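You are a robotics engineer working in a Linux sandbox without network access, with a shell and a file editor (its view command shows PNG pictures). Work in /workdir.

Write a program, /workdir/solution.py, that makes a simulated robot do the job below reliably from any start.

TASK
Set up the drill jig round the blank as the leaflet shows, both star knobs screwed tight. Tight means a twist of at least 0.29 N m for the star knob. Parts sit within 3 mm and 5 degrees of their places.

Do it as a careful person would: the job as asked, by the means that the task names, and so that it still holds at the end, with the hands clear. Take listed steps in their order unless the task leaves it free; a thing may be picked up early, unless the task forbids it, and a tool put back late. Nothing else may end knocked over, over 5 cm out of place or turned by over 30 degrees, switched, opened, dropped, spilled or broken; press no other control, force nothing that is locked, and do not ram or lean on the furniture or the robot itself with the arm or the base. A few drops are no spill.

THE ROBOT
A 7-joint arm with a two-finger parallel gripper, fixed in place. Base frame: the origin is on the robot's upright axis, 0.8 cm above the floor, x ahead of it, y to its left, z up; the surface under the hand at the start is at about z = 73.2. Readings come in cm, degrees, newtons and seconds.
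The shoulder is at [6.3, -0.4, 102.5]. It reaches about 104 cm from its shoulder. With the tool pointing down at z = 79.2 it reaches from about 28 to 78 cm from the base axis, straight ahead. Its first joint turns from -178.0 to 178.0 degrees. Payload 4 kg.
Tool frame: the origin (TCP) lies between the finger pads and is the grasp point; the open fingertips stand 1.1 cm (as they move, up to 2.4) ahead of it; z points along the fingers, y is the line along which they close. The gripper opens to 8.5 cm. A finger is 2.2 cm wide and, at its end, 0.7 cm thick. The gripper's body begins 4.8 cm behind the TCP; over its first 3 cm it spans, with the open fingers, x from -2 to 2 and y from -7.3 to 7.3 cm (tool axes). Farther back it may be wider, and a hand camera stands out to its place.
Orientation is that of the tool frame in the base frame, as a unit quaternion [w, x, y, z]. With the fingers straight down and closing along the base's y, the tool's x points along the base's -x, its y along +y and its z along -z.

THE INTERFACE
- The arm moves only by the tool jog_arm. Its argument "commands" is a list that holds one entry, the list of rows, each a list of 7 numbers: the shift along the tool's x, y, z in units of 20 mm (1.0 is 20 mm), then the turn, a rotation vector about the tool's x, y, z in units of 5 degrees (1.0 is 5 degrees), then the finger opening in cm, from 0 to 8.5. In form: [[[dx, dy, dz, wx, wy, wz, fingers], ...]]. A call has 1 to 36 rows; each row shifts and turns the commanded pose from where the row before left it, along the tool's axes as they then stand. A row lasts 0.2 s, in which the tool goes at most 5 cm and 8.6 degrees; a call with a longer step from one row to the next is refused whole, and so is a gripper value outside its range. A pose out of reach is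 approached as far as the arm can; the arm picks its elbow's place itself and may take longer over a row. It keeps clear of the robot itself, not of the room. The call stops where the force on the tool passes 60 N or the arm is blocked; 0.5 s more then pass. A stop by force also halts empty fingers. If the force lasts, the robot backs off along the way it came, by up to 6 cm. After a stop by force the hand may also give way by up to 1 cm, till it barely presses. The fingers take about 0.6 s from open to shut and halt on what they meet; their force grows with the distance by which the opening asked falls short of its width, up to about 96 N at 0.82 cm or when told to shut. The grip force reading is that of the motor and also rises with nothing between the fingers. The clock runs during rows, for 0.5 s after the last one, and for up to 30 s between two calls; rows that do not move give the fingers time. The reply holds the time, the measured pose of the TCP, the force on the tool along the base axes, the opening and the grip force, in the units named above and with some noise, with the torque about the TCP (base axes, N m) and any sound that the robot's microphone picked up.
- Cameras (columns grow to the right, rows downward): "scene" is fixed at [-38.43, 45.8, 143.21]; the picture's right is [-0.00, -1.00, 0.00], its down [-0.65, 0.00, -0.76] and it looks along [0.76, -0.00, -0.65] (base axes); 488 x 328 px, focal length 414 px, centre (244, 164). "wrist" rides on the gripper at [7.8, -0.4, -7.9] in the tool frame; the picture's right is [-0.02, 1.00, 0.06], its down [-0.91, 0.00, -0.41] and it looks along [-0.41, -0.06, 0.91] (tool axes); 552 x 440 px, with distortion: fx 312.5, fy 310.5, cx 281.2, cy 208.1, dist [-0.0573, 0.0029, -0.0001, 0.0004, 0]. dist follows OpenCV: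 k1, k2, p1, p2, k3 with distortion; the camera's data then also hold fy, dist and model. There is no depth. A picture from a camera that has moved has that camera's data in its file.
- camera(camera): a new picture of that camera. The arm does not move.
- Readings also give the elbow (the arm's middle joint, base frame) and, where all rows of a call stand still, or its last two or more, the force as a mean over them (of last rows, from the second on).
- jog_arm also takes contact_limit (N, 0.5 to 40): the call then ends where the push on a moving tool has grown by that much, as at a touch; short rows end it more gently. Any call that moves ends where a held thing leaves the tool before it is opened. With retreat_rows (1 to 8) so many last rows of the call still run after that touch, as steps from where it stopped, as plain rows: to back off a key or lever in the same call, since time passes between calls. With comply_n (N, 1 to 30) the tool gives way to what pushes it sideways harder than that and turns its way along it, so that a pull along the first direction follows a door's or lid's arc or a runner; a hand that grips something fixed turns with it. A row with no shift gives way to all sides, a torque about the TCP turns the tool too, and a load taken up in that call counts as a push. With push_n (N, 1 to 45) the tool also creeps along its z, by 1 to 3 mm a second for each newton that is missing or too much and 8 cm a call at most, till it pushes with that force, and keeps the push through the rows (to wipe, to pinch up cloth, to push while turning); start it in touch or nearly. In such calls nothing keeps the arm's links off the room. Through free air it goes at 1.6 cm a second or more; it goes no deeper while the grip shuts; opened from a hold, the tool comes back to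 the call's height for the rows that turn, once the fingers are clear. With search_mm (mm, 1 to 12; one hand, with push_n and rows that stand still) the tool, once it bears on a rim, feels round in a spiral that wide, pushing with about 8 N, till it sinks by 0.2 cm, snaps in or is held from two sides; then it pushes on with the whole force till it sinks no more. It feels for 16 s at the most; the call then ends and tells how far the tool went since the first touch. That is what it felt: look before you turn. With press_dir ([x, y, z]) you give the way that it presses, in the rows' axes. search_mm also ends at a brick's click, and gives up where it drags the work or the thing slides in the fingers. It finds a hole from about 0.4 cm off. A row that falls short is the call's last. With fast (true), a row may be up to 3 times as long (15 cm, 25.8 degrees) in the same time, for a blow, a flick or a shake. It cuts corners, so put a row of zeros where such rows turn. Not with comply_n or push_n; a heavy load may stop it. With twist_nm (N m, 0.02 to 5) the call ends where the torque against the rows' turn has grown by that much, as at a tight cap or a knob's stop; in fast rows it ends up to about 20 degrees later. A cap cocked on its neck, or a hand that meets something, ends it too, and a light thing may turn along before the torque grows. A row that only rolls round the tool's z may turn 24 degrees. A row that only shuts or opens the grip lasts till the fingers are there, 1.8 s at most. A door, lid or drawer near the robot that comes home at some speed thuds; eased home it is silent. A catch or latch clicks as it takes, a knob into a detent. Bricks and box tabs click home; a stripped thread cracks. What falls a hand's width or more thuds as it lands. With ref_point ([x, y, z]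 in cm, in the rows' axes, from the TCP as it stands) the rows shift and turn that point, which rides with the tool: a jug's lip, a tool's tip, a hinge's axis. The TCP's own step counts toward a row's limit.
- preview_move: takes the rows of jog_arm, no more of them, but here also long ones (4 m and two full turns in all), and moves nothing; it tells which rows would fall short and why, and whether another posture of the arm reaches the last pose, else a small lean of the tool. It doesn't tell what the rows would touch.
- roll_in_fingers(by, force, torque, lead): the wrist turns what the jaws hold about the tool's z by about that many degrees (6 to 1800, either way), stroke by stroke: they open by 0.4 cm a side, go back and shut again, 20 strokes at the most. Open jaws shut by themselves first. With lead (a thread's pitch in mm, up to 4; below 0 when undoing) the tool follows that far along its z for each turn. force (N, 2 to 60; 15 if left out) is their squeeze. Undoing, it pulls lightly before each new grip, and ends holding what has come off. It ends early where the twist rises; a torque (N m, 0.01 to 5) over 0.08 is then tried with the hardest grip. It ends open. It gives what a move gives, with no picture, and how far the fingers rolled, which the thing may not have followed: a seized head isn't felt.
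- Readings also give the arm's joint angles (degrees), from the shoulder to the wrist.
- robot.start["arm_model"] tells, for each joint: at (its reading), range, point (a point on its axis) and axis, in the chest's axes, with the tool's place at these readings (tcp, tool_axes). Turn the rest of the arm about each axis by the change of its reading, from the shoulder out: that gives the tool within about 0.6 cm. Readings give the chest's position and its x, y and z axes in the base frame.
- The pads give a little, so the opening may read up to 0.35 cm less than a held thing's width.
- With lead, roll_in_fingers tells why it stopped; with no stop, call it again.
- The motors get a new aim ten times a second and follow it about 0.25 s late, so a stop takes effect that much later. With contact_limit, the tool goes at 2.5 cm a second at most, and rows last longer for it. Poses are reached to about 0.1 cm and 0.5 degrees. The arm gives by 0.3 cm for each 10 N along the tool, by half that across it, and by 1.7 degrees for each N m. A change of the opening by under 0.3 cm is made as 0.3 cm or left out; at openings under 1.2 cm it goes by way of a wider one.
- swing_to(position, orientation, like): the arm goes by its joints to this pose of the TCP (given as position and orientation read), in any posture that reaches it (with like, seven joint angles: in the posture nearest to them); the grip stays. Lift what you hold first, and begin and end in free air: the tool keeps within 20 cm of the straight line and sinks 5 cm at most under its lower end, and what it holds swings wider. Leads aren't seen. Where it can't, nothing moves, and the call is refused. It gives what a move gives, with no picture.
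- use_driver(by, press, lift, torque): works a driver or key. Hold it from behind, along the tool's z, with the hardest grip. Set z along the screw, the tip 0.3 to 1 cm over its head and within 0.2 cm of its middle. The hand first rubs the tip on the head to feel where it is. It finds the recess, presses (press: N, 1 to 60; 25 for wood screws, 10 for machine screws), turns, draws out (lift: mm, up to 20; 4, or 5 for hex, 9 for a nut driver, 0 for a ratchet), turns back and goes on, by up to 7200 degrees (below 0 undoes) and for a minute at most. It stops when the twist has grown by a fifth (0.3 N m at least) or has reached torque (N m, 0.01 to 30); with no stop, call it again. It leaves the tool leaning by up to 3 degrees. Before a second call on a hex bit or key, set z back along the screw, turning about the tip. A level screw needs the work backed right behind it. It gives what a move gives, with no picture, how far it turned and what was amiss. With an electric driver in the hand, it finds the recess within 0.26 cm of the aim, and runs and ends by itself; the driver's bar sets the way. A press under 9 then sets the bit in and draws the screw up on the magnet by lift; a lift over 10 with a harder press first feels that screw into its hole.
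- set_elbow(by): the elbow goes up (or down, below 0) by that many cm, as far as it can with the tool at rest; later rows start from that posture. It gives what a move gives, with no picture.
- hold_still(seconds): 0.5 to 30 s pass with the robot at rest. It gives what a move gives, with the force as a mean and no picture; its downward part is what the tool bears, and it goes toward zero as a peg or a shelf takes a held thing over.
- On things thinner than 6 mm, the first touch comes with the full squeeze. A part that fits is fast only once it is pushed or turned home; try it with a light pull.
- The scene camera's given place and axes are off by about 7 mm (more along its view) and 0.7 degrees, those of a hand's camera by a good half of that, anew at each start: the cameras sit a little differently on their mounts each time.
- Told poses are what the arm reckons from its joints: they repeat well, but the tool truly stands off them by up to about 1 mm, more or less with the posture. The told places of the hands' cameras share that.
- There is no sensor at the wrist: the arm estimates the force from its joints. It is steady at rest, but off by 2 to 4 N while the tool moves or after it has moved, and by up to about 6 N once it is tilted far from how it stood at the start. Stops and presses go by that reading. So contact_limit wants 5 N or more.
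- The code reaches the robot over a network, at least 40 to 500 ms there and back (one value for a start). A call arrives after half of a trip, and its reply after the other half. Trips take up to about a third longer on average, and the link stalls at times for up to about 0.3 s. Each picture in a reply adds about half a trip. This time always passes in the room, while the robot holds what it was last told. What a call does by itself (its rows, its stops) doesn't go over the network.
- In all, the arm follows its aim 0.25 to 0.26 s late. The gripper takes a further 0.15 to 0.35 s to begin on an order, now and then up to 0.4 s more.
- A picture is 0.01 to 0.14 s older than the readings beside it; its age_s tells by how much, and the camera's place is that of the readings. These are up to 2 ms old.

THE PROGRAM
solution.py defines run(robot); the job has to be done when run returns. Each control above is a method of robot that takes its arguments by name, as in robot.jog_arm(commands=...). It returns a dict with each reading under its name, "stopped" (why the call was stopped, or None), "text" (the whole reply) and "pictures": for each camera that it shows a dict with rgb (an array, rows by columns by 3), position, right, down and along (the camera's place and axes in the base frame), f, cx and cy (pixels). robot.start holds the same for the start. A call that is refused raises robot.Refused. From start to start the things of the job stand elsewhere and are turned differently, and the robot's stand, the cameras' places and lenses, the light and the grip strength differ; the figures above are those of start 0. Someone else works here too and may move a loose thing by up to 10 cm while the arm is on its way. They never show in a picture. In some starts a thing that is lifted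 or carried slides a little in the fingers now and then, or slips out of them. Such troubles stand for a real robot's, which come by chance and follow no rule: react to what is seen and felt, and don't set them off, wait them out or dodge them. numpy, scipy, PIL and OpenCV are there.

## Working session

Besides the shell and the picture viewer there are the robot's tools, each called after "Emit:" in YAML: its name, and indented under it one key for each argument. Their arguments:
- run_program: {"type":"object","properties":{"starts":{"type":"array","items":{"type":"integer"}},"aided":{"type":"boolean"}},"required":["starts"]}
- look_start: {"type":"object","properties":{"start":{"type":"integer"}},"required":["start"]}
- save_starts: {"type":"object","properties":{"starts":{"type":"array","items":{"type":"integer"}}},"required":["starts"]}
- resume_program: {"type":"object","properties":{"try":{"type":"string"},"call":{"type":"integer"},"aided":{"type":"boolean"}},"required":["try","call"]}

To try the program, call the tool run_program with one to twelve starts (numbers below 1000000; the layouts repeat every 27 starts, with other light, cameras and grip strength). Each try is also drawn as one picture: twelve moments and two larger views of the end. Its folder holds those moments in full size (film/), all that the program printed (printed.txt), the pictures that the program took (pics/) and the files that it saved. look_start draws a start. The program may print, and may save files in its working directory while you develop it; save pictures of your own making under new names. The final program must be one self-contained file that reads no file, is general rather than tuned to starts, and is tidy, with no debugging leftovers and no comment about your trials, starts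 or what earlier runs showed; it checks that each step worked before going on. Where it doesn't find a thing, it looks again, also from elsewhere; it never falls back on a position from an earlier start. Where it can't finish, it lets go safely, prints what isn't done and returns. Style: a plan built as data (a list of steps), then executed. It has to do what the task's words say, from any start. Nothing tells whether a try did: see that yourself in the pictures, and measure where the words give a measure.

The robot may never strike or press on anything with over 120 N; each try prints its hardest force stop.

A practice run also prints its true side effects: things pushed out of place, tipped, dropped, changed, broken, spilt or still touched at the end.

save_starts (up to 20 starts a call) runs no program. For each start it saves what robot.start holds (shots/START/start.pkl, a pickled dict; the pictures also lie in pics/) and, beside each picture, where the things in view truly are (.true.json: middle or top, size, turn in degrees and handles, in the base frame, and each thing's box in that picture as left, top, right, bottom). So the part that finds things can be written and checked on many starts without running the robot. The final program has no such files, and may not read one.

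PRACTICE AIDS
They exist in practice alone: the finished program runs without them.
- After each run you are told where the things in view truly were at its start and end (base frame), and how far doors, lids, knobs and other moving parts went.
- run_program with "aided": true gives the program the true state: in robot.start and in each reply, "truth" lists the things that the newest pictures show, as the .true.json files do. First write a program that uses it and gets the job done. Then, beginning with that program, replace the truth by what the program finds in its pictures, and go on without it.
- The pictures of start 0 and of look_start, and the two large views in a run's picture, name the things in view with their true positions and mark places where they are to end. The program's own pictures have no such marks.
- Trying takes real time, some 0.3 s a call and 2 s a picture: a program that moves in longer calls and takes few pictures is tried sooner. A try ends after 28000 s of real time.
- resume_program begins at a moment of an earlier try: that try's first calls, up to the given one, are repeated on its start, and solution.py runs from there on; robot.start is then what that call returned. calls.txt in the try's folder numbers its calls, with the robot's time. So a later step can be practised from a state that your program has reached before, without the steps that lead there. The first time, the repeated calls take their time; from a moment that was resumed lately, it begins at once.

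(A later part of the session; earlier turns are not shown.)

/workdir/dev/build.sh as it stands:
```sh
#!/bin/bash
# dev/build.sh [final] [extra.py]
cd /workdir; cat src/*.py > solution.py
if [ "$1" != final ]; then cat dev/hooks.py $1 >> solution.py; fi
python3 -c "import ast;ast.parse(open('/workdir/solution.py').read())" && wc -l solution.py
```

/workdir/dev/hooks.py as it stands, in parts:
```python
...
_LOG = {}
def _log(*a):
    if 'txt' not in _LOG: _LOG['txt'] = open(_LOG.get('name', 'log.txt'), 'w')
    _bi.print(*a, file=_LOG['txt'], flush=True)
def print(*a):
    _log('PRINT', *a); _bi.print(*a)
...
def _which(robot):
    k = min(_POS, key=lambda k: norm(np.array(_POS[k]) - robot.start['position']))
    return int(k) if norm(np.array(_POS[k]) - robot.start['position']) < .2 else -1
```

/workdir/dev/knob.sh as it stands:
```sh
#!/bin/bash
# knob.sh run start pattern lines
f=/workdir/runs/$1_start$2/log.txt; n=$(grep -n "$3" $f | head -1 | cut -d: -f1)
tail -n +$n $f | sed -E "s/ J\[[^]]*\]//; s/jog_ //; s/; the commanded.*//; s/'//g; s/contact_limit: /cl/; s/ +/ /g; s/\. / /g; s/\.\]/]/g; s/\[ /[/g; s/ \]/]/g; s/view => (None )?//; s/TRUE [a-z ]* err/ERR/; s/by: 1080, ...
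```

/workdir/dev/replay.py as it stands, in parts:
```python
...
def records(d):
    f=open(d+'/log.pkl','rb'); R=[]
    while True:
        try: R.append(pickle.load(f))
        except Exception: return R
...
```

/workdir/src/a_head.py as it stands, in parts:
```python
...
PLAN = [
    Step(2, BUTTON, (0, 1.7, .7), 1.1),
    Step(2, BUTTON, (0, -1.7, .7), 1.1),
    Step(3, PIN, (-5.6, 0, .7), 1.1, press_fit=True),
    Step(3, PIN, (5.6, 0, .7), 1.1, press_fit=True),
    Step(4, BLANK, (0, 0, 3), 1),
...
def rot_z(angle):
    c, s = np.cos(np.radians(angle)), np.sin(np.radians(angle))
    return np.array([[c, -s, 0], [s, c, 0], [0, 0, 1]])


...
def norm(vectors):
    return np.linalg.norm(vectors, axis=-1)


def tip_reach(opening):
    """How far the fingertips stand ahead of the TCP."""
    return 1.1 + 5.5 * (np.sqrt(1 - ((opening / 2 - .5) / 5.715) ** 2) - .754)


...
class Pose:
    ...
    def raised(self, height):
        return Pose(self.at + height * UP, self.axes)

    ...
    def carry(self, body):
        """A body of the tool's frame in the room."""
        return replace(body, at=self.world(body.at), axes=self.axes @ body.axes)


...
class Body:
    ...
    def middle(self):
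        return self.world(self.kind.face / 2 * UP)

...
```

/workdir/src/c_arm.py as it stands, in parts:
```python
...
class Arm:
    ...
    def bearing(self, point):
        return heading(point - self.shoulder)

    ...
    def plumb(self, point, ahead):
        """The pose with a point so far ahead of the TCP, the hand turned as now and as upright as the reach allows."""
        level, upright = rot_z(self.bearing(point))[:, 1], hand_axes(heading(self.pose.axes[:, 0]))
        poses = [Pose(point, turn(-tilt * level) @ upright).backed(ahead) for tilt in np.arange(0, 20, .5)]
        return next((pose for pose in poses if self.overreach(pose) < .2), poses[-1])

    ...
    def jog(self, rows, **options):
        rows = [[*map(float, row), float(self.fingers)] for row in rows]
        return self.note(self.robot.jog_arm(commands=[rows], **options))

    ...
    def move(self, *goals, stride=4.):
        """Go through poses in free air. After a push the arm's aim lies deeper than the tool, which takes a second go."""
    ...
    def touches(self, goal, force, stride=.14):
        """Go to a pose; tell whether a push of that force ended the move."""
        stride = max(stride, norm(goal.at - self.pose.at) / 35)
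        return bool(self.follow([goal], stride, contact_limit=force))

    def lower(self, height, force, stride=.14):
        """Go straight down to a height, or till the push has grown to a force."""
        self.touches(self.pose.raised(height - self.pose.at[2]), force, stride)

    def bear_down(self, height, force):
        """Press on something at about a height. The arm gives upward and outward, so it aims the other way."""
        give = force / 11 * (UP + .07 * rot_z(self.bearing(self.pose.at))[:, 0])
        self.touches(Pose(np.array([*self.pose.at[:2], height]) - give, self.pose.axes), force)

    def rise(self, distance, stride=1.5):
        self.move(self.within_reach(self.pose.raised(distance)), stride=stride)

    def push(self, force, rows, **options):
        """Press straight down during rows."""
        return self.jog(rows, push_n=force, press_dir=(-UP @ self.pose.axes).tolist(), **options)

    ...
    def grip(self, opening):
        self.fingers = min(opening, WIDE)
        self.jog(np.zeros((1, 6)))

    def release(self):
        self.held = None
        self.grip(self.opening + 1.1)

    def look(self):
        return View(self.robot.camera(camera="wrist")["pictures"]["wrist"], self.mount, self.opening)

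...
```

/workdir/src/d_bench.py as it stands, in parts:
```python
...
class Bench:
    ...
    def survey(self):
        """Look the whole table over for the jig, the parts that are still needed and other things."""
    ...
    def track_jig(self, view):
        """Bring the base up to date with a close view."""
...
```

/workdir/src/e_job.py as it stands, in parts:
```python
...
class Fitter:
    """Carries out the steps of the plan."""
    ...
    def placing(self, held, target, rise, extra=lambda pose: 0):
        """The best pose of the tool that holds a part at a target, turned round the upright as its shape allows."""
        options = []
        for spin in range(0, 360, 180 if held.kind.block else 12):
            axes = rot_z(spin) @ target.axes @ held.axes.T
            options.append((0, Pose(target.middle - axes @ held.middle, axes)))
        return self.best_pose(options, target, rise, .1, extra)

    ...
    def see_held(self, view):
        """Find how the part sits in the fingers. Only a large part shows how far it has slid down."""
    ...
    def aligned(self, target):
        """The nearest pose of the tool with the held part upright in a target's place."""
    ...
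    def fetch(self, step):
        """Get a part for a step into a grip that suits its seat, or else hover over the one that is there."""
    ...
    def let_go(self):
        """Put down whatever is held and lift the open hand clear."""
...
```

```bash
cd /workdir && cat dev/t32.py; cat dev/tr.py; dev/knob.sh 013 4 'insert #2' 22; echo; dev/knob.sh 013 22 'insert #2' 40
```

```text
# per insert: depths under the rim after each pushing call (L lower, S search, B bear down), and sideways drift
import re,sys,glob,numpy as np
run=sys.argv[1]; want=[int(x) for x in sys.argv[2].split(',')]
for d in sorted(glob.glob('/workdir/runs/%s_start*'%run)):
    out=[]; step=None
    for l in open(d+'/log.txt'):
        m=re.match(r'(\w+) ?(#(\d+))?',l)
        if m: step=int(m[3]) if m[1]=='insert' else None; rim=None; nxt=False; out+=['|%d'%step] if step in want else []
        if step not in want: continue
        if 'track_jig' in l: nxt=True
        m=re.search(r'-> <\[([^\]]*)\]',l)
        if not m: continue
        p=np.array(m[1].split(),float)
        if nxt: rim=p-[0,0,.8]; nxt=False
        elif rim is not None and '{' in l:
            t='S' if 'search' in l else 'L' if "limit': 8" in l else 'B'; dr=np.hypot(*(p-rim)[:2])
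            out.append('%s%.2f%s'%(t,rim[2]-p[2],'(%.1f)'%dr if dr>.22 else ''))
    print(d.split('start')[1],' '.join(out))
# tr.py run/start name : the true track of things of a name
exec(open('/workdir/dev/replay.py').read())
R=records('/workdir/runs/%s_start%s'%tuple(sys.argv[1].split('/'))); seen=set()
for i,(n,k,o) in enumerate(R):
    for t in o.get('truth') or []:
        key=(t['name'],tuple(np.round(np.array(t['centre'])*2)),round((t.get('tilt') or 0)/5))
        if sys.argv[2] in t['name'] and key not in seen: seen.add(key); print(i,t['name'],t['centre'],t.get('yaw'),t.get('tilt'),t['foot_top_z'])
insert #2:locating pin
 131 t318 n19 g0.0 -> <[57.39 16.87 81.61] [94.21 -0 0]> F[1 -0 -0] M[0.07 0.15 0.1] op1.88/33 
 see_held <locating pin [-0.09 0.01 3.88] y37.9 t179.7 m0.67><locating pin [57.4 16.78 77.73] y56.3 t0.3 m0.67>ERR [0 -0.12 0.03] tilt 0 yaw 104.0
 track_jig <jig base [56.23 22.46 74.74] y101.2 t0.0 m0.95> ERR [0.03 -0.04 -0.06] tilt 0 yaw -79.0
 133 t320 n1 g0.0 -> <[57.35 16.79 81.28] [94.21 -0 0]> F[-0 -2 3] M[0.21 -0.03 0.17] op1.88/33 
 134 t323 n14 g0.0 {cl8} -> <[57.39 16.76 80.22] [94.21 -0.01 -0.16]> F[-0 -2 -0] M[0.2 -0.11 0.03] op1.88/33 STOP
 135 t329 n33 g0.0 {cl40} -> <[57.36 17 79.05] [94.46 0.16 -0.17]> F[0 1 2] M[0.34 0 0.06] op1.84/33 STOP
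 136 t330 n1 g2.9 -> <[57.23 16.78 79.02] [94.46 0.08 -0.08]> F[-0 -1 2] M[0.18 0 0.04] op2.88/0 
 137 t332 n3 g2.9 -> <[57.26 16.75 83.01] [94.46 -0.16 0.01]> F[0 -0 0] M[0.08 -0.09 -0.07] op2.88/0 
 track_jig <jig base [56.22 22.46 74.74] y101.2 t0.0 m0.81> ERR [0.02 -0.04 -0.06] tilt 0 yaw -79.0
 proud #2:locating pin => 0.01 ERR [0.07 -0.41 -0.52] tilt 12 yaw 101.0
attempt #3:locating pin
pick <locating pin [33.19 36.91 74.75] y13.9 t0.0 m0.77> #3:locating pin
 139 t336 n13 g4.2 -> <[33.21 36.98 83.11] [44.05 0.04 0.11]> F[1 -1 2] M[0.2 0.13 0.02] op4.20/0 
 refind <locating pin [33.19 36.91 74.75] y13.9 t0.0 m0.77> <locating pin [33.25 36.89 74.75] y0.0 t0.0 m0.79> ERR [0.05 -0.01 0.05] tilt 0 yaw 113.0
 141 t338 n2 g3.2 -> <[33.23 36.79 81.13] [44.05 0.15 0.06]> F[2 -2 1] M[0.39 0.3 0.06] op3.19/0 
 142 t340 n7 g3.2 {cl12} -> <[33.21 36.93 78.63] [43.58 0.15 0.06]> F[0 -0 0] M[0.1 -0.02 -0.03] op3.19/0 
 143 t341 n1 g0.0 -> <[33.21 36.93 78.64] [43.58 0.15 0.06]> F[-0 -0 1] M[0.12 -0.03 -0.03] op1.88/33 
 close_on <locating pin [33.25 36.89 74.75] y0.0 t0.0 m0.79> => None <locating pin [-0.01 0 3.89] y43.6 t179.9 m0.79>
insert #3:locating pin
 144 t347 n24 g0.0 -> <[55.13 28.33 81.61] [85.06 -0 0]> F[0 -1 -0] M[0.21 0.01 -0.02] op1.88/33 
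 see_held <locating pin [-0.13 -0.01 3.89] y43.6 t179.9 m0.64><locating pin [55.11 28.2 77.72] y41.5 t0.1 m0.64>ERR [0.01 -0.09 0.02] tilt 2 yaw 154.0

insert #2:locating pin
 63 t131 n27 g0.0 -> <[49.86 46.15 80.27] [117.74 0.43 0.39]> F[1 0 -1] M[-0.16 0.18 0.04] op1.76/87 
 see_held <locating pin [-0.16 -0 3.83] y-18.4 t179.7 m0.61><locating pin [49.9 46.02 76.44] y136.1 t0.4 m0.61>ERR [0 0.02 0.04] tilt 0 yaw -57.0
 track_jig <jig base [46.99 50.77 73.87] y121.2 t0.0 m0.95> ERR [-0.01 -0.03 0.07] tilt 0 yaw 121.0
 65 t132 n1 g0.0 -> <[49.74 46.18 80.29] [117.74 0.43 0.39]> F[1 1 -1] M[-0.14 0.18 0.03] op1.76/86 
 66 t135 n14 g0.0 {cl8} -> <[49.78 46.18 79.24] [117.74 0.43 0.39]> F[1 1 0] M[-0.09 0.04 0.09] op1.76/87 STOP
 67 t145 n4 g0.0 {push_n: 10, search_mm: 3} -> <[49.47 45.88 79.14] [117.34 0.86 -1.63]> F[0 0 0] M[0.03 -0.04 0.12] op1.76/86 ank and bears again, or
 68 t151 n32 g0.0 {cl40} -> <[49.58 45.95 78.38] [117.34 0.86 -1.63]> F[0 -0 3] M[-0.23 0.07 0.02] op1.76/87 STOP
 69 t152 n1 g2.9 -> <[49.41 45.91 78.26] [117.34 0.86 -1.63]> F[1 1 1] M[-0.06 0.15 0.14] op2.88/0 
 70 t153 n3 g2.9 -> <[49.5 45.9 82.34] [117.34 0.86 -1.63]> F[0 -1 -1] M[0.05 -0.19 -0.14] op2.88/0 
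 track_jig <jig base [46.97 50.41 73.86] y120.4 t0.0 m0.77> ERR [0.17 -0.19 0.06] tilt 0 yaw 120.0
 proud #2:locating pin => -0.54 ERR [0.15 -0.23 0.05] tilt 1 yaw -58.0
attempt #3:locating pin
pick <locating pin [16.26 66.42 73.86] y43.5 t0.0 m0.72> #3:locating pin
 72 t158 n16 g4.0 -> <[16.23 66.44 82.32] [79.29 -0.02 0.16]> F[2 0 0] M[-0.25 0.23 0.06] op4.08/0 
 refind <locating pin [16.26 66.42 73.86] y43.5 t0.0 m0.72> <locating pin [16.28 66.51 73.86] y43.5 t0.0 m0.68> ERR [-0.02 0.11 0.06] tilt 0 yaw -75.0
 74 t159 n2 g3.0 -> <[16.26 66.41 79.94] [79.77 -0.09 0.07]> F[1 0 0] M[-0.26 0.02 0.17] op3.08/0 
 75 t161 n6 g3.0 {cl12} -> <[16.28 66.58 77.68] [79.86 -0.01 0.16]> F[1 1 0] M[-0.21 0.03 0.21] op3.08/0 
 76 t162 n1 g0.0 -> <[16.31 66.58 77.71] [79.29 -0.02 0.16]> F[-0 1 1] M[-0.31 -0.14 0.24] op1.76/86 
 close_on <locating pin [16.28 66.51 73.86] y43.5 t0.0 m0.68> => None <locating pin [-0.08 0 3.85] y35.7 t180.0 m0.68>
insert #3:locating pin
 77 t166 n28 g0.0 -> <[30.91 61.99 78.81] [95.68 0.4 -0.1]> F[1 0 0] M[-0.22 0.12 0.01] op0.00/70 topped in row 16: the held thing left the tool
PRINT Picture 3 of the leaflet: the locating pin left the fingers.
let_go
 78 t167 n1 g1.1 -> <[30.92 61.95 78.83] [95.59 0.32 -0.18]> F[1 -0 1] M[0.06 0.14 0.03] op1.08/0 
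 79 t169 n7 g1.1 -> <[30.94 61.97 91.86] [95.59 0.4 -0.1]> F[1 -0 -0] M[0.03 0.02 0.07] op1.08/0 
 98 t225 set_ n1 g0.0 {by: 30} -> <[31.22 65.84 86.74] [-28.96 -0.03 0.11]> F[1 -0 -0] M[-0.16 0.05 -0.01] op8.48/0 SHORT
 inspect <locating pin [27.64 65.96 74.81] y-162.8 t91.4 m0.65> => <locating pin [27.62 66.04 74.73] y16.9 t89.8 m0.66> ERR [-0.5 -0.14 1.23] tilt 90 
 survey => None 
attempt #3:locating pin
pick <locating pin [27.62 66.04 74.73] y16.9 t89.8 m0.66> #3:locating pin
 103 t244 n23 g4.0 -> <[28.55 66.32 81.17] [16.57 1.98 0.06]> F[1 0 0] M[-0.26 -0.07 -0.13] op4.04/0 
 refind <locating pin [27.62 66.04 74.73] y16.9 t89.8 m0.66> <locating pin [27.62 66.04 74.73] y16.9 t89.8 m0.66> ERR [-0.5 -0.14 1.23] tilt 90 yaw -7
 105 t246 n2 g3.0 -> <[28.67 66.31 78.97] [16.58 2.38 -0.35]> F[2 1 1] M[-0.37 0.27 -0.17] op3.04/0 
 106 t248 n6 g3.0 {cl12} -> <[28.61 66.41 76.65] [16.56 2.25 0.37]> F[1 -0 1] M[-0.19 0.12 0.07] op3.04/0 
 107 t249 n1 g0.0 -> <[28.61 66.4 76.65] [16.56 2.25 0.37]> F[1 -0 2] M[-0.21 0.14 0.06] op1.76/87 
 close_on <locating pin [27.62 66.04 74.73] y16.9 t89.8 m0.66> => None <locating pin [-1.13 0 1.88] y169.9 t87.9 m0.66>
set_down
 108 t252 n12 g0.0 -> <[32.79 54.18 77.69] [-44.81 2.09 -0.25]> F[1 -0 -1] M[-0.09 0.08 0.2] op1.76/87 
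 109 t256 n14 g0.0 {cl6} -> <[32.87 54.22 76.66] [-44.66 2.15 -0.11]> F[1 0 -0] M[-0.36 0.17 0.14] op1.76/86 STOP
```

```bash
cd /workdir && dev/knob.sh 014 22 'insert #2' 20; echo; dev/knob.sh 014 4 'insert #2' 20; echo;  dev/knob.sh 014 8 'insert #2' 28
```

```text
insert #2:locating pin
 62 t129 n27 g0.0 -> <[49.79 46.24 80.28] [114.65 -0.06 0.1]> F[2 -1 -1] M[0 0.02 -0.11] op1.76/87 
 see_held <locating pin [-0.16 0 3.86] y-18.4 t179.9 m0.63><locating pin [49.85 46.09 76.42] y133.0 t0.2 m0.63>ERR [0.05 -0.01 0.02] tilt 0 yaw -61.0
 track_jig <jig base [46.96 50.79 73.88] y121.3 t0.0 m0.95> ERR [-0.04 -0.01 0.08] tilt 0 yaw 121.0
 64 t130 n1 g0.0 -> <[49.79 46.25 80.33] [114.65 -0.06 0.1]> F[2 -1 -1] M[0.02 0.02 -0.08] op1.76/87 
 65 t133 n14 g0.0 {cl8} -> <[49.79 46.22 79.31] [115.16 -0.06 0.1]> F[1 1 0] M[-0.43 0.1 -0.06] op1.76/86 STOP
 66 t135 n12 g0.0 {cl14} -> <[49.79 46.22 79.31] [115.16 -0.06 0.1]> F[2 2 0] M[-0.46 0.16 -0.04] op1.76/87 STOP
 67 t145 n4 g0.0 {push_n: 10, search_mm: 3} -> <[49.49 45.68 79.2] [114.77 1.66 -1.53]> F[0 1 1] M[0 0.01 0.06] op1.76/87 ank and bears again, or is h
 68 t147 n15 g0.0 {cl14} -> <[49.5 45.68 79.2] [114.77 1.66 -1.53]> F[0 0 1] M[0 0.02 0.07] op1.76/86 STOP
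 69 t148 n3 g0.0 -> <[49.53 45.69 79.99] [114.93 1.72 -1.21]> F[0 0 -12] M[0.01 0.21 0.06] op1.76/87 
 70 t149 n1 g0.0 -> <[49.39 45.75 80.72] [114.93 1.82 -1.15]> F[0 2 -12] M[-0.09 0.29 -0.05] op1.76/86 
 see_held <locating pin [-0.05 0 3.86] y-18.4 t179.9 m0.70><locating pin [49.43 45.85 76.86] y133.3 t2.1 m0.70>ERR [0.03 0.11 -0.04] tilt 2 yaw -61.0
PRINT Picture 3 of the leaflet: the jig is not where it was.
let_go
set_down
 72 t153 n15 g0.0 -> <[56.64 36.65 79.09] [41.48 0.6 -0.35]> F[-0 -2 -1] M[0.18 -0.22 -0.05] op1.72/87 
 73 t158 n17 g0.0 {cl6} -> <[56.66 36.66 77.87] [41.58 0.6 -0.35]> F[-0 -0 -1] M[-0.03 -0.21 0.05] op1.72/87 STOP
 74 t159 n1 g2.8 -> <[56.66 36.66 77.86] [41.58 0.6 -0.35]> F[-0 0 -1] M[-0.03 -0.24 0.05] op2.80/0 
 75 t161 n5 g2.8 -> <[56.63 36.73 81.92] [41.58 0.6 -0.35]> F[1 1 -0] M[-0.34 -0.08 0.05] op2.76/0 
 76 t162 n5 g2.8 -> <[56.6 36.68 91.83] [41.58 0.6 -0.35]> F[1 1 0] M[-0.24 0.1 0.11] op2.80/0 

insert #2:locating pin
 65 t143 n21 g0.0 -> <[57.47 16.76 81.55] [89.03 -0.16 -0]> F[-0 0 1] M[0.07 -0.06 0.02] op1.88/33 
 see_held <locating pin [-0.1 -0 3.96] y23.9 t179.8 m0.65><locating pin [57.47 16.65 77.59] y65.1 t0.0 m0.65>ERR [0.07 -0.15 -0.01] tilt 2 yaw 99.0
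 track_jig <jig base [56.26 22.52 74.74] y101.4 t0.0 m0.94> ERR [-0.04 -0.08 -0.06] tilt 0 yaw -79.0
 67 t145 n1 g0.0 -> <[57.36 16.86 81.42] [89.03 -0.16 -0]> F[3 -2 1] M[0.39 0.39 0.02] op1.88/33 
 68 t148 n15 g0.0 {cl8} -> <[57.39 16.83 80.3] [89.03 -0.16 -0]> F[1 -2 2] M[0.2 0.05 0.01] op1.88/32 STOP
 69 t150 n11 g0.0 {cl14} -> <[57.51 16.84 80.17] [89.03 -0.16 -0]> F[3 -0 2] M[0.07 0.26 -0.04] op1.88/33 STOP
 70 t153 n15 g0.0 {cl14} -> <[57.51 16.85 80.16] [89.03 -0.32 -0]> F[3 -1 3] M[0.09 0.18 -0.04] op1.88/32 STOP
 71 t154 n1 g3.0 -> <[57.4 16.92 80.16] [89.03 -0.16 -0]> F[2 -2 2] M[0.27 0.21 -0.04] op2.95/0 
 72 t155 n2 g3.0 -> <[57.43 16.77 82] [89.03 -0.24 -0.08]> F[-0 -1 1] M[0.2 -0.02 -0.07] op2.95/0 
 73 t156 n1 g1.5 -> <[57.42 16.77 81.97] [89.03 -0.16 -0]> F[-0 -1 1] M[0.2 -0.01 -0.08] op1.56/0 
 74 t162 n28 g1.5 {cl25} -> <[57.88 16.75 80.52] [89.35 0.25 -1.21]> F[0 0 -0] M[0.04 0.1 0.03] op2.04/2 STOP
 75 t163 n1 g1.5 -> <[57.38 16.79 81.07] [88.79 -0.08 0.08]> F[2 -1 1] M[0.28 0.22 -0.02] op1.51/0 
 76 t169 n32 g1.5 {cl40} -> <[57.7 16.79 80.62] [88.87 0.42 -1.7]> F[-3 -1 7] M[0.12 0.41 -0.08] op1.60/33 STOP
 77 t170 n1 g1.5 -> <[57.68 16.84 80.95] [88.7 -0.24 -0.41]> F[2 -1 0] M[0.15 -0.14 0.02] op1.56/0 
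 78 t172 n1 g3.2 -> <[57.58 16.76 80.96] [88.7 -0.24 -0.41]> F[1 -0 1] M[0.11 0.02 0.03] op3.17/0 
 press #2:locating pin => 0.28 ERR [-0.27 -0.14 -0.43] tilt 13 yaw 102.0
 79 t173 n1 g3.2 -> <[57.5 16.82 81.87] [88.7 0.16 0]> F[2 0 1] M[-0.06 0.19 0] op3.17/0 
 80 t174 n1 g1.5 -> <[57.5 16.82 81.87] [88.7 0.16 0]> F[2 0 1] M[-0.06 0.2 0.01] op1.48/0 
 81 t179 n28 g1.5 {cl25} -> <[57.69 16.82 80.66] [88.54 0.09 -1.05]> F[-1 -1 4] M[0.23 0.21 -0.02] op1.56/14 STOP

insert #2:locating pin
 102 t247 n11 g0.0 -> <[51.79 38.39 81.46] [-25.77 0.09 0.14]> F[0 0 -1] M[-0.21 -0.01 0.1] op1.92/87 
 see_held <locating pin [-0.15 -0.01 3.99] y-11.8 t179.9 m0.67><locating pin [51.67 38.46 77.47] y-14.0 t0.1 m0.67>ERR [-0.03 -0.04 -0.03] tilt 0 yaw 
 track_jig <jig base [47.02 42.06 74.51] y141.9 t0.0 m0.87> ERR [-0.08 -0.04 0.01] tilt 0 yaw -38.0
 104 t248 n1 g0.0 -> <[51.86 38.26 81.2] [-25.77 -0.03 0.11]> F[-0 1 -2] M[-0.2 -0.1 0.23] op1.92/86 
 105 t252 n15 g0.0 {cl8} -> <[51.88 38.28 80.16] [-25.65 0.09 0.14]> F[1 2 -1] M[-0.15 -0.01 0.12] op1.92/87 STOP
 106 t254 n11 g0.0 {cl14} -> <[51.9 38.29 79.92] [-25.65 0.09 0.14]> F[1 1 1] M[-0.33 -0.09 0.18] op1.92/87 STOP
 107 t257 n15 g0.0 {cl14} -> <[51.9 38.29 79.92] [-25.65 0.09 0.14]> F[1 2 1] M[-0.3 0.01 0.2] op1.92/87 STOP
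 108 t258 n1 g3.0 -> <[51.88 38.27 79.89] [-25.65 -0.05 0.22]> F[0 1 0] M[-0.33 0.02 0.21] op3.00/0 
 109 t259 n2 g3.0 -> <[51.75 38.3 81.77] [-25.77 0.16 -0.2]> F[1 0 -1] M[-0.18 0.16 -0.08] op3.04/0 
 110 t260 n1 g1.6 -> <[51.76 38.32 81.8] [-25.77 0.08 -0.34]> F[1 1 -1] M[-0.16 0.2 -0.02] op1.52/0 
 111 t266 n29 g1.6 {cl25} -> <[51.86 38.32 80.49] [-25.77 0.22 0.05]> F[-1 1 3] M[-0.32 -0.08 0.2] op1.52/1 STOP
 112 t267 n1 g1.6 -> <[51.65 38.34 80.98] [-25.88 -0.25 0.06]> F[0 2 -2] M[-0.52 -0.08 -0.04] op1.52/0 
 113 t272 n32 g1.6 {cl40} -> <[51.64 38.39 80.5] [-25.88 0.14 -0.09]> F[-0 0 2] M[-0.19 0.14 0.13] op1.52/0 STOP
 114 t273 n1 g1.6 -> <[51.7 38.35 80.87] [-25.54 -0.36 0.04]> F[1 1 -1] M[-0.37 0.02 0.04] op1.52/0 
 115 t274 n1 g3.2 -> <[51.71 38.31 80.94] [-25.54 -0.34 -0.08]> F[1 1 -0] M[-0.27 -0.01 -0.11] op3.20/0 
 press #2:locating pin => 0.35 ERR [-0.25 -0.05 -0.27] tilt 7 yaw 169.0
 116 t275 n1 g3.2 -> <[51.76 38.23 81.68] [-25.54 0.14 -0.09]> F[1 2 -1] M[-0.26 0.1 -0.06] op3.24/0 
 117 t276 n1 g1.6 -> <[51.76 38.25 81.7] [-25.54 0.14 -0.09]> F[1 2 -1] M[-0.27 0.1 -0.05] op1.52/0 
 118 t281 n28 g1.6 {cl25} -> <[51.77 38.36 80.51] [-25.54 0.34 0.08]> F[0 1 2] M[-0.25 -0.07 0.1] op1.52/0 STOP
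 119 t282 n1 g1.6 -> <[51.78 38.32 80.98] [-25.65 -0.14 0.09]> F[2 1 -1] M[-0.19 0.1 -0.03] op1.52/0 
 120 t288 n32 g1.6 {cl40} -> <[51.74 38.38 80.48] [-25.65 -0.36 0.04]> F[-0 -0 3] M[-0.07 0.05 0.07] op1.52/0 STOP
 121 t289 n1 g1.6 -> <[51.69 38.22 80.85] [-25.65 0.09 0.14]> F[0 1 -2] M[-0.24 -0.04 -0.09] op1.52/0 
 122 t290 n1 g3.2 -> <[51.69 38.23 80.87] [-25.65 0.09 0.14]> F[1 1 -2] M[-0.23 -0.02 -0.09] op3.20/0 
 press #2:locating pin => 0.33 ERR [-0.25 -0.05 -0.17] tilt 7 yaw 169.0
 123 t291 n1 g3.2 -> <[51.8 38.27 81.7] [-25.54 0.1 -0.45]> F[-0 1 -1] M[-0.25 -0.06 0] op3.24/0 
 124 t292 n1 g1.6 -> <[51.81 38.29 81.7] [-25.54 0.1 -0.45]> F[-0 1 -0] M[-0.27 -0.06 -0.01] op1.52/0 
 125 t298 n28 g1.6 {cl25} -> <[51.86 38.38 80.47] [-25.54 0.1 -0.45]> F[0 1 2] M[-0.37 0.01 0.19] op1.52/0 STOP
```

```bash
cd /workdir && python3 dev/tr.py 014/8 "locating pin" | head -12; python3 dev/tr.py 014/8 "jig base" | head -3; cat dev/short.sh; python3 - <<'E'
exec(open('/workdir/dev/replay.py').read().split("if __name__")[0].split("if len(sys.argv)")[0])
R=records('/workdir/runs/014_start22')
print(R[67][2]['text'][:900]); print(R[66][2]['text'][:700]); print(R[66][2]['truth'][0])
E
```

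```text
0 locating pin [23.6, 37.3, 76.2] 53.0 0 [74.5, 78.0]
0 locating pin [45.3, 29.6, 76.2] -134.0 0 [74.5, 78.0]
102 locating pin [51.7, 38.5, 79.2] 169.0 0 [77.4, 81.0]
103 locating pin [51.7, 38.5, 79.3] 169.0 0 [77.5, 81.0]
104 locating pin [51.8, 38.3, 78.9] 169.0 0 [77.2, 80.7]
105 locating pin [51.8, 38.4, 77.9] 169.0 0 [76.1, 79.7]
106 locating pin [51.8, 38.4, 77.7] 169.0 0 [75.9, 79.5]
111 locating pin [52.0, 38.3, 77.4] 169.0 7 [75.5, 79.3]
166 locating pin [51.9, 38.3, 77.2] 169.0 6 [75.4, 79.1]
181 locating pin [42.1, 45.8, 79.1] -45.0 0 [77.3, 80.8]
183 locating pin [42.4, 45.8, 79.0] -45.0 0 [77.2, 80.8]
184 locating pin [42.4, 45.8, 77.9] -45.0 0 [76.2, 79.7]
0 jig base [47.1, 42.1, 78.4] -38.0 0 [74.5, 82.3]
484 jig base [46.9, 41.7, 78.4] -39.0 0 [74.5, 82.3]
#!/bin/bash
sed -E "s/ J\[[^]]*\]//; s/ M\[[^]]*\]//; s/jog_ //; s/; the commanded.*//; s/'//g; s/contact_limit: /cl/; s/ +/ /g; s/\. / /g; s/\.\]/]/g; s/\[ /[/g; s/ \]/]/g; s/(refind|close_on|aligned) <[^>]*>/\1/; s/view => (None )?//; s/TRUE [a-z ]* err/ERR/; s/(rest|locating|jig|star) //g" | cut -c1-170
t: 144.9
position: [49.49, 45.68, 79.2]
orientation: [-0.005, 0.539, 0.842, 0.019]
wrist_force: [0.3, 1.0, 0.6]
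mean force: [0.51, 0.02, 7.07]
moment: [0.0, 0.01, 0.06]
opening: 1.76
grasp_force: 87.0
joint angles: [45.4, 56.0, -0.7, 64.3, -0.5, 57.7, 69.2]
elbow: [30.88, 24.5, 125.99]
joints allow a turn about the tool's z of: [280.0, -130.0]
the tool went since the first touch: [-0.27, -0.53, -0.11]
chest position: [0.0, 0.0, 102.47]
chest axes: [[1.0, 0.0, 0.0], [0.0, 1.0, 0.0], [0.0, 0.0, 1.0]]
stopped in row 4: it sank and bears again, or is held from two sides; the commanded pose is now the measured one
t: 135.4
position: [49.79, 46.22, 79.31]
orientation: [0.0, 0.536, 0.844, -0.001]
wrist_force: [1.7, 1.6, 0.2]
moment: [-0.46, 0.16, -0.04]
opening: 1.76
grasp_force: 87.1
joint angles: [46.7, 58.2, 0.6, 59.1, -0.6, 62.8, 69.1]
elbow: [30.91, 25.59, 124.69]
joints allow a turn about the tool's z of: [270.0, -130.0]
chest position: [0.0, 0.0, 102.47]
chest axes: [[1.0, 0.0, 0.0], [0.0, 1.0, 0.0], [0.0, 0.0, 1.0]]
stopped in row 9: the force on the tool changed by as much as was asked; the commanded pose now lies on the row's line, as far along as the tool got
{'name': 'jig base', 'centre': [47.0, 50.8, 77.4], 'size': [22.1, 8.9, 7.2], 'yaw': 121.0, 'tilt': 0, 'foot_top_z': [73.8, 81.0]}
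```

```bash
cd /workdir && cat > dev/x4.py <<'E'
# pins only: pushing variants
def _run(robot):
    f = Fitter(robot); arm, bench = f.arm, f.bench; n = _which(robot)
    order = [4, 22, 8, 23, 14, 0, 2, 6, 24, 11, 3, 7].index(n)
    def tr(tag, step):
        seat = bench.seat(step); T = _LOG['truth']
        t = min((t for t in T if t['name'] == 'locating pin'), key=lambda t: norm(seat.at - t['centre'])); b = [t for t in T if t['name'] == 'jig base'][0]
        _log('T', tag, 'high %.2f tilt %s yaw %s off %s base %s %s' % (t['centre'][2] - b['foot_top_z'][0] - (.7 + 1.64) * seat.scale, t['tilt'], t['yaw'], (t['centre'] - seat.at)[:2], (b['centre'] - bench.base.at)[:2], b['yaw']))
    def drive(step, goal, spin, top):
        hold = arm.pose.at.copy(); sign = 1 if arm.joints[6] > 0 else -1
        for i in range(18):
            shift = np.array([*(hold - arm.pose.at)[:2], -.22]) - .04 * rot_z(arm.bearing(hold))[:, 0] * (i > 0)
            if i % 4 == 3: sign = -sign
            r = arm.jog(np.tile([*(shift @ arm.pose.axes) / 4, 0, 0, sign * spin / 10], (2, 1)), **({'ref_point': arm.held.middle.tolist()} if spin else {}))
            tr('drift %s tool %.2f F%s' % (((arm.pose.at - hold) @ rot_z(arm.bearing(hold)))[:2], arm.pose.at[2] - goal.at[2], np.round(r['wrist_force'])), step)
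            if r['wrist_force'][2] > top or r['stopped']: break
        arm.touches(arm.pose.raised(-.6), 3); tr('unload %.2f' % (arm.pose.at[2] - goal.at[2]), step)
    for k, step in enumerate(PLAN[2:4]):
        for again in range(3):
            try:
                if again or not bench.table: bench.survey()
                f.fetch(step); variant = (order + k) % 3; _log('VARIANT', variant)
                entry = step.entry * bench.base.scale
                pose = f.placing(arm.held, bench.seat(step), entry + 1); bench.carry(pose.raised(entry + 1))
                view = arm.look(); f.see_held(view); bench.track_jig(view)
                goal = f.aligned(bench.seat(step)); rim = goal.at[2] + entry
                arm.move(goal.raised(entry + .8), stride=1); arm.lower(rim - 1.1, 8); tr('lower %.2f' % (rim - arm.pose.at[2]), step)
                if variant == 0: drive(step, goal, 0, 45)
                elif variant == 1: drive(step, goal, 16, 35)
                else:
                    for sign in np.array([1, -1]) * (1 if arm.joints[6] > 0 else -1):
                        arm.push(12, np.tile([0, 0, 0, 0, 0, 1.6 * sign], (15, 1)), ref_point=arm.held.middle.tolist()); tr('twist %.2f' % (arm.pose.at[2] - goal.at[2]), step)
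                    arm.bear_down(goal.at[2], 28); tr('bear %.2f' % (arm.pose.at[2] - goal.at[2]), step)
                arm.release(); tr('released', step)
                seat = bench.seat(step); opening = 1.1 * seat.scale
                pose = arm.plumb(seat.top, tip_reach(opening)); arm.move(pose.raised(.75), stride=1); arm.grip(opening); tr('closed %.2f' % arm.opening, step)
                for force in (20, 40):
                    arm.bear_down(pose.at[2], force); h = arm.pose.at[2] - pose.at[2]; tr('press %.2f op %.2f' % (h, arm.opening), step)
                    arm.move(pose.raised(max(h, 0) + .4), stride=1)
                arm.grip(3); arm.rise(3); bench.done.append(step); break
            except Trouble as t:
                print('trouble', t); f.let_go()
E
dev/build.sh dev/x4.py
```

```text
1698 solution.py
```

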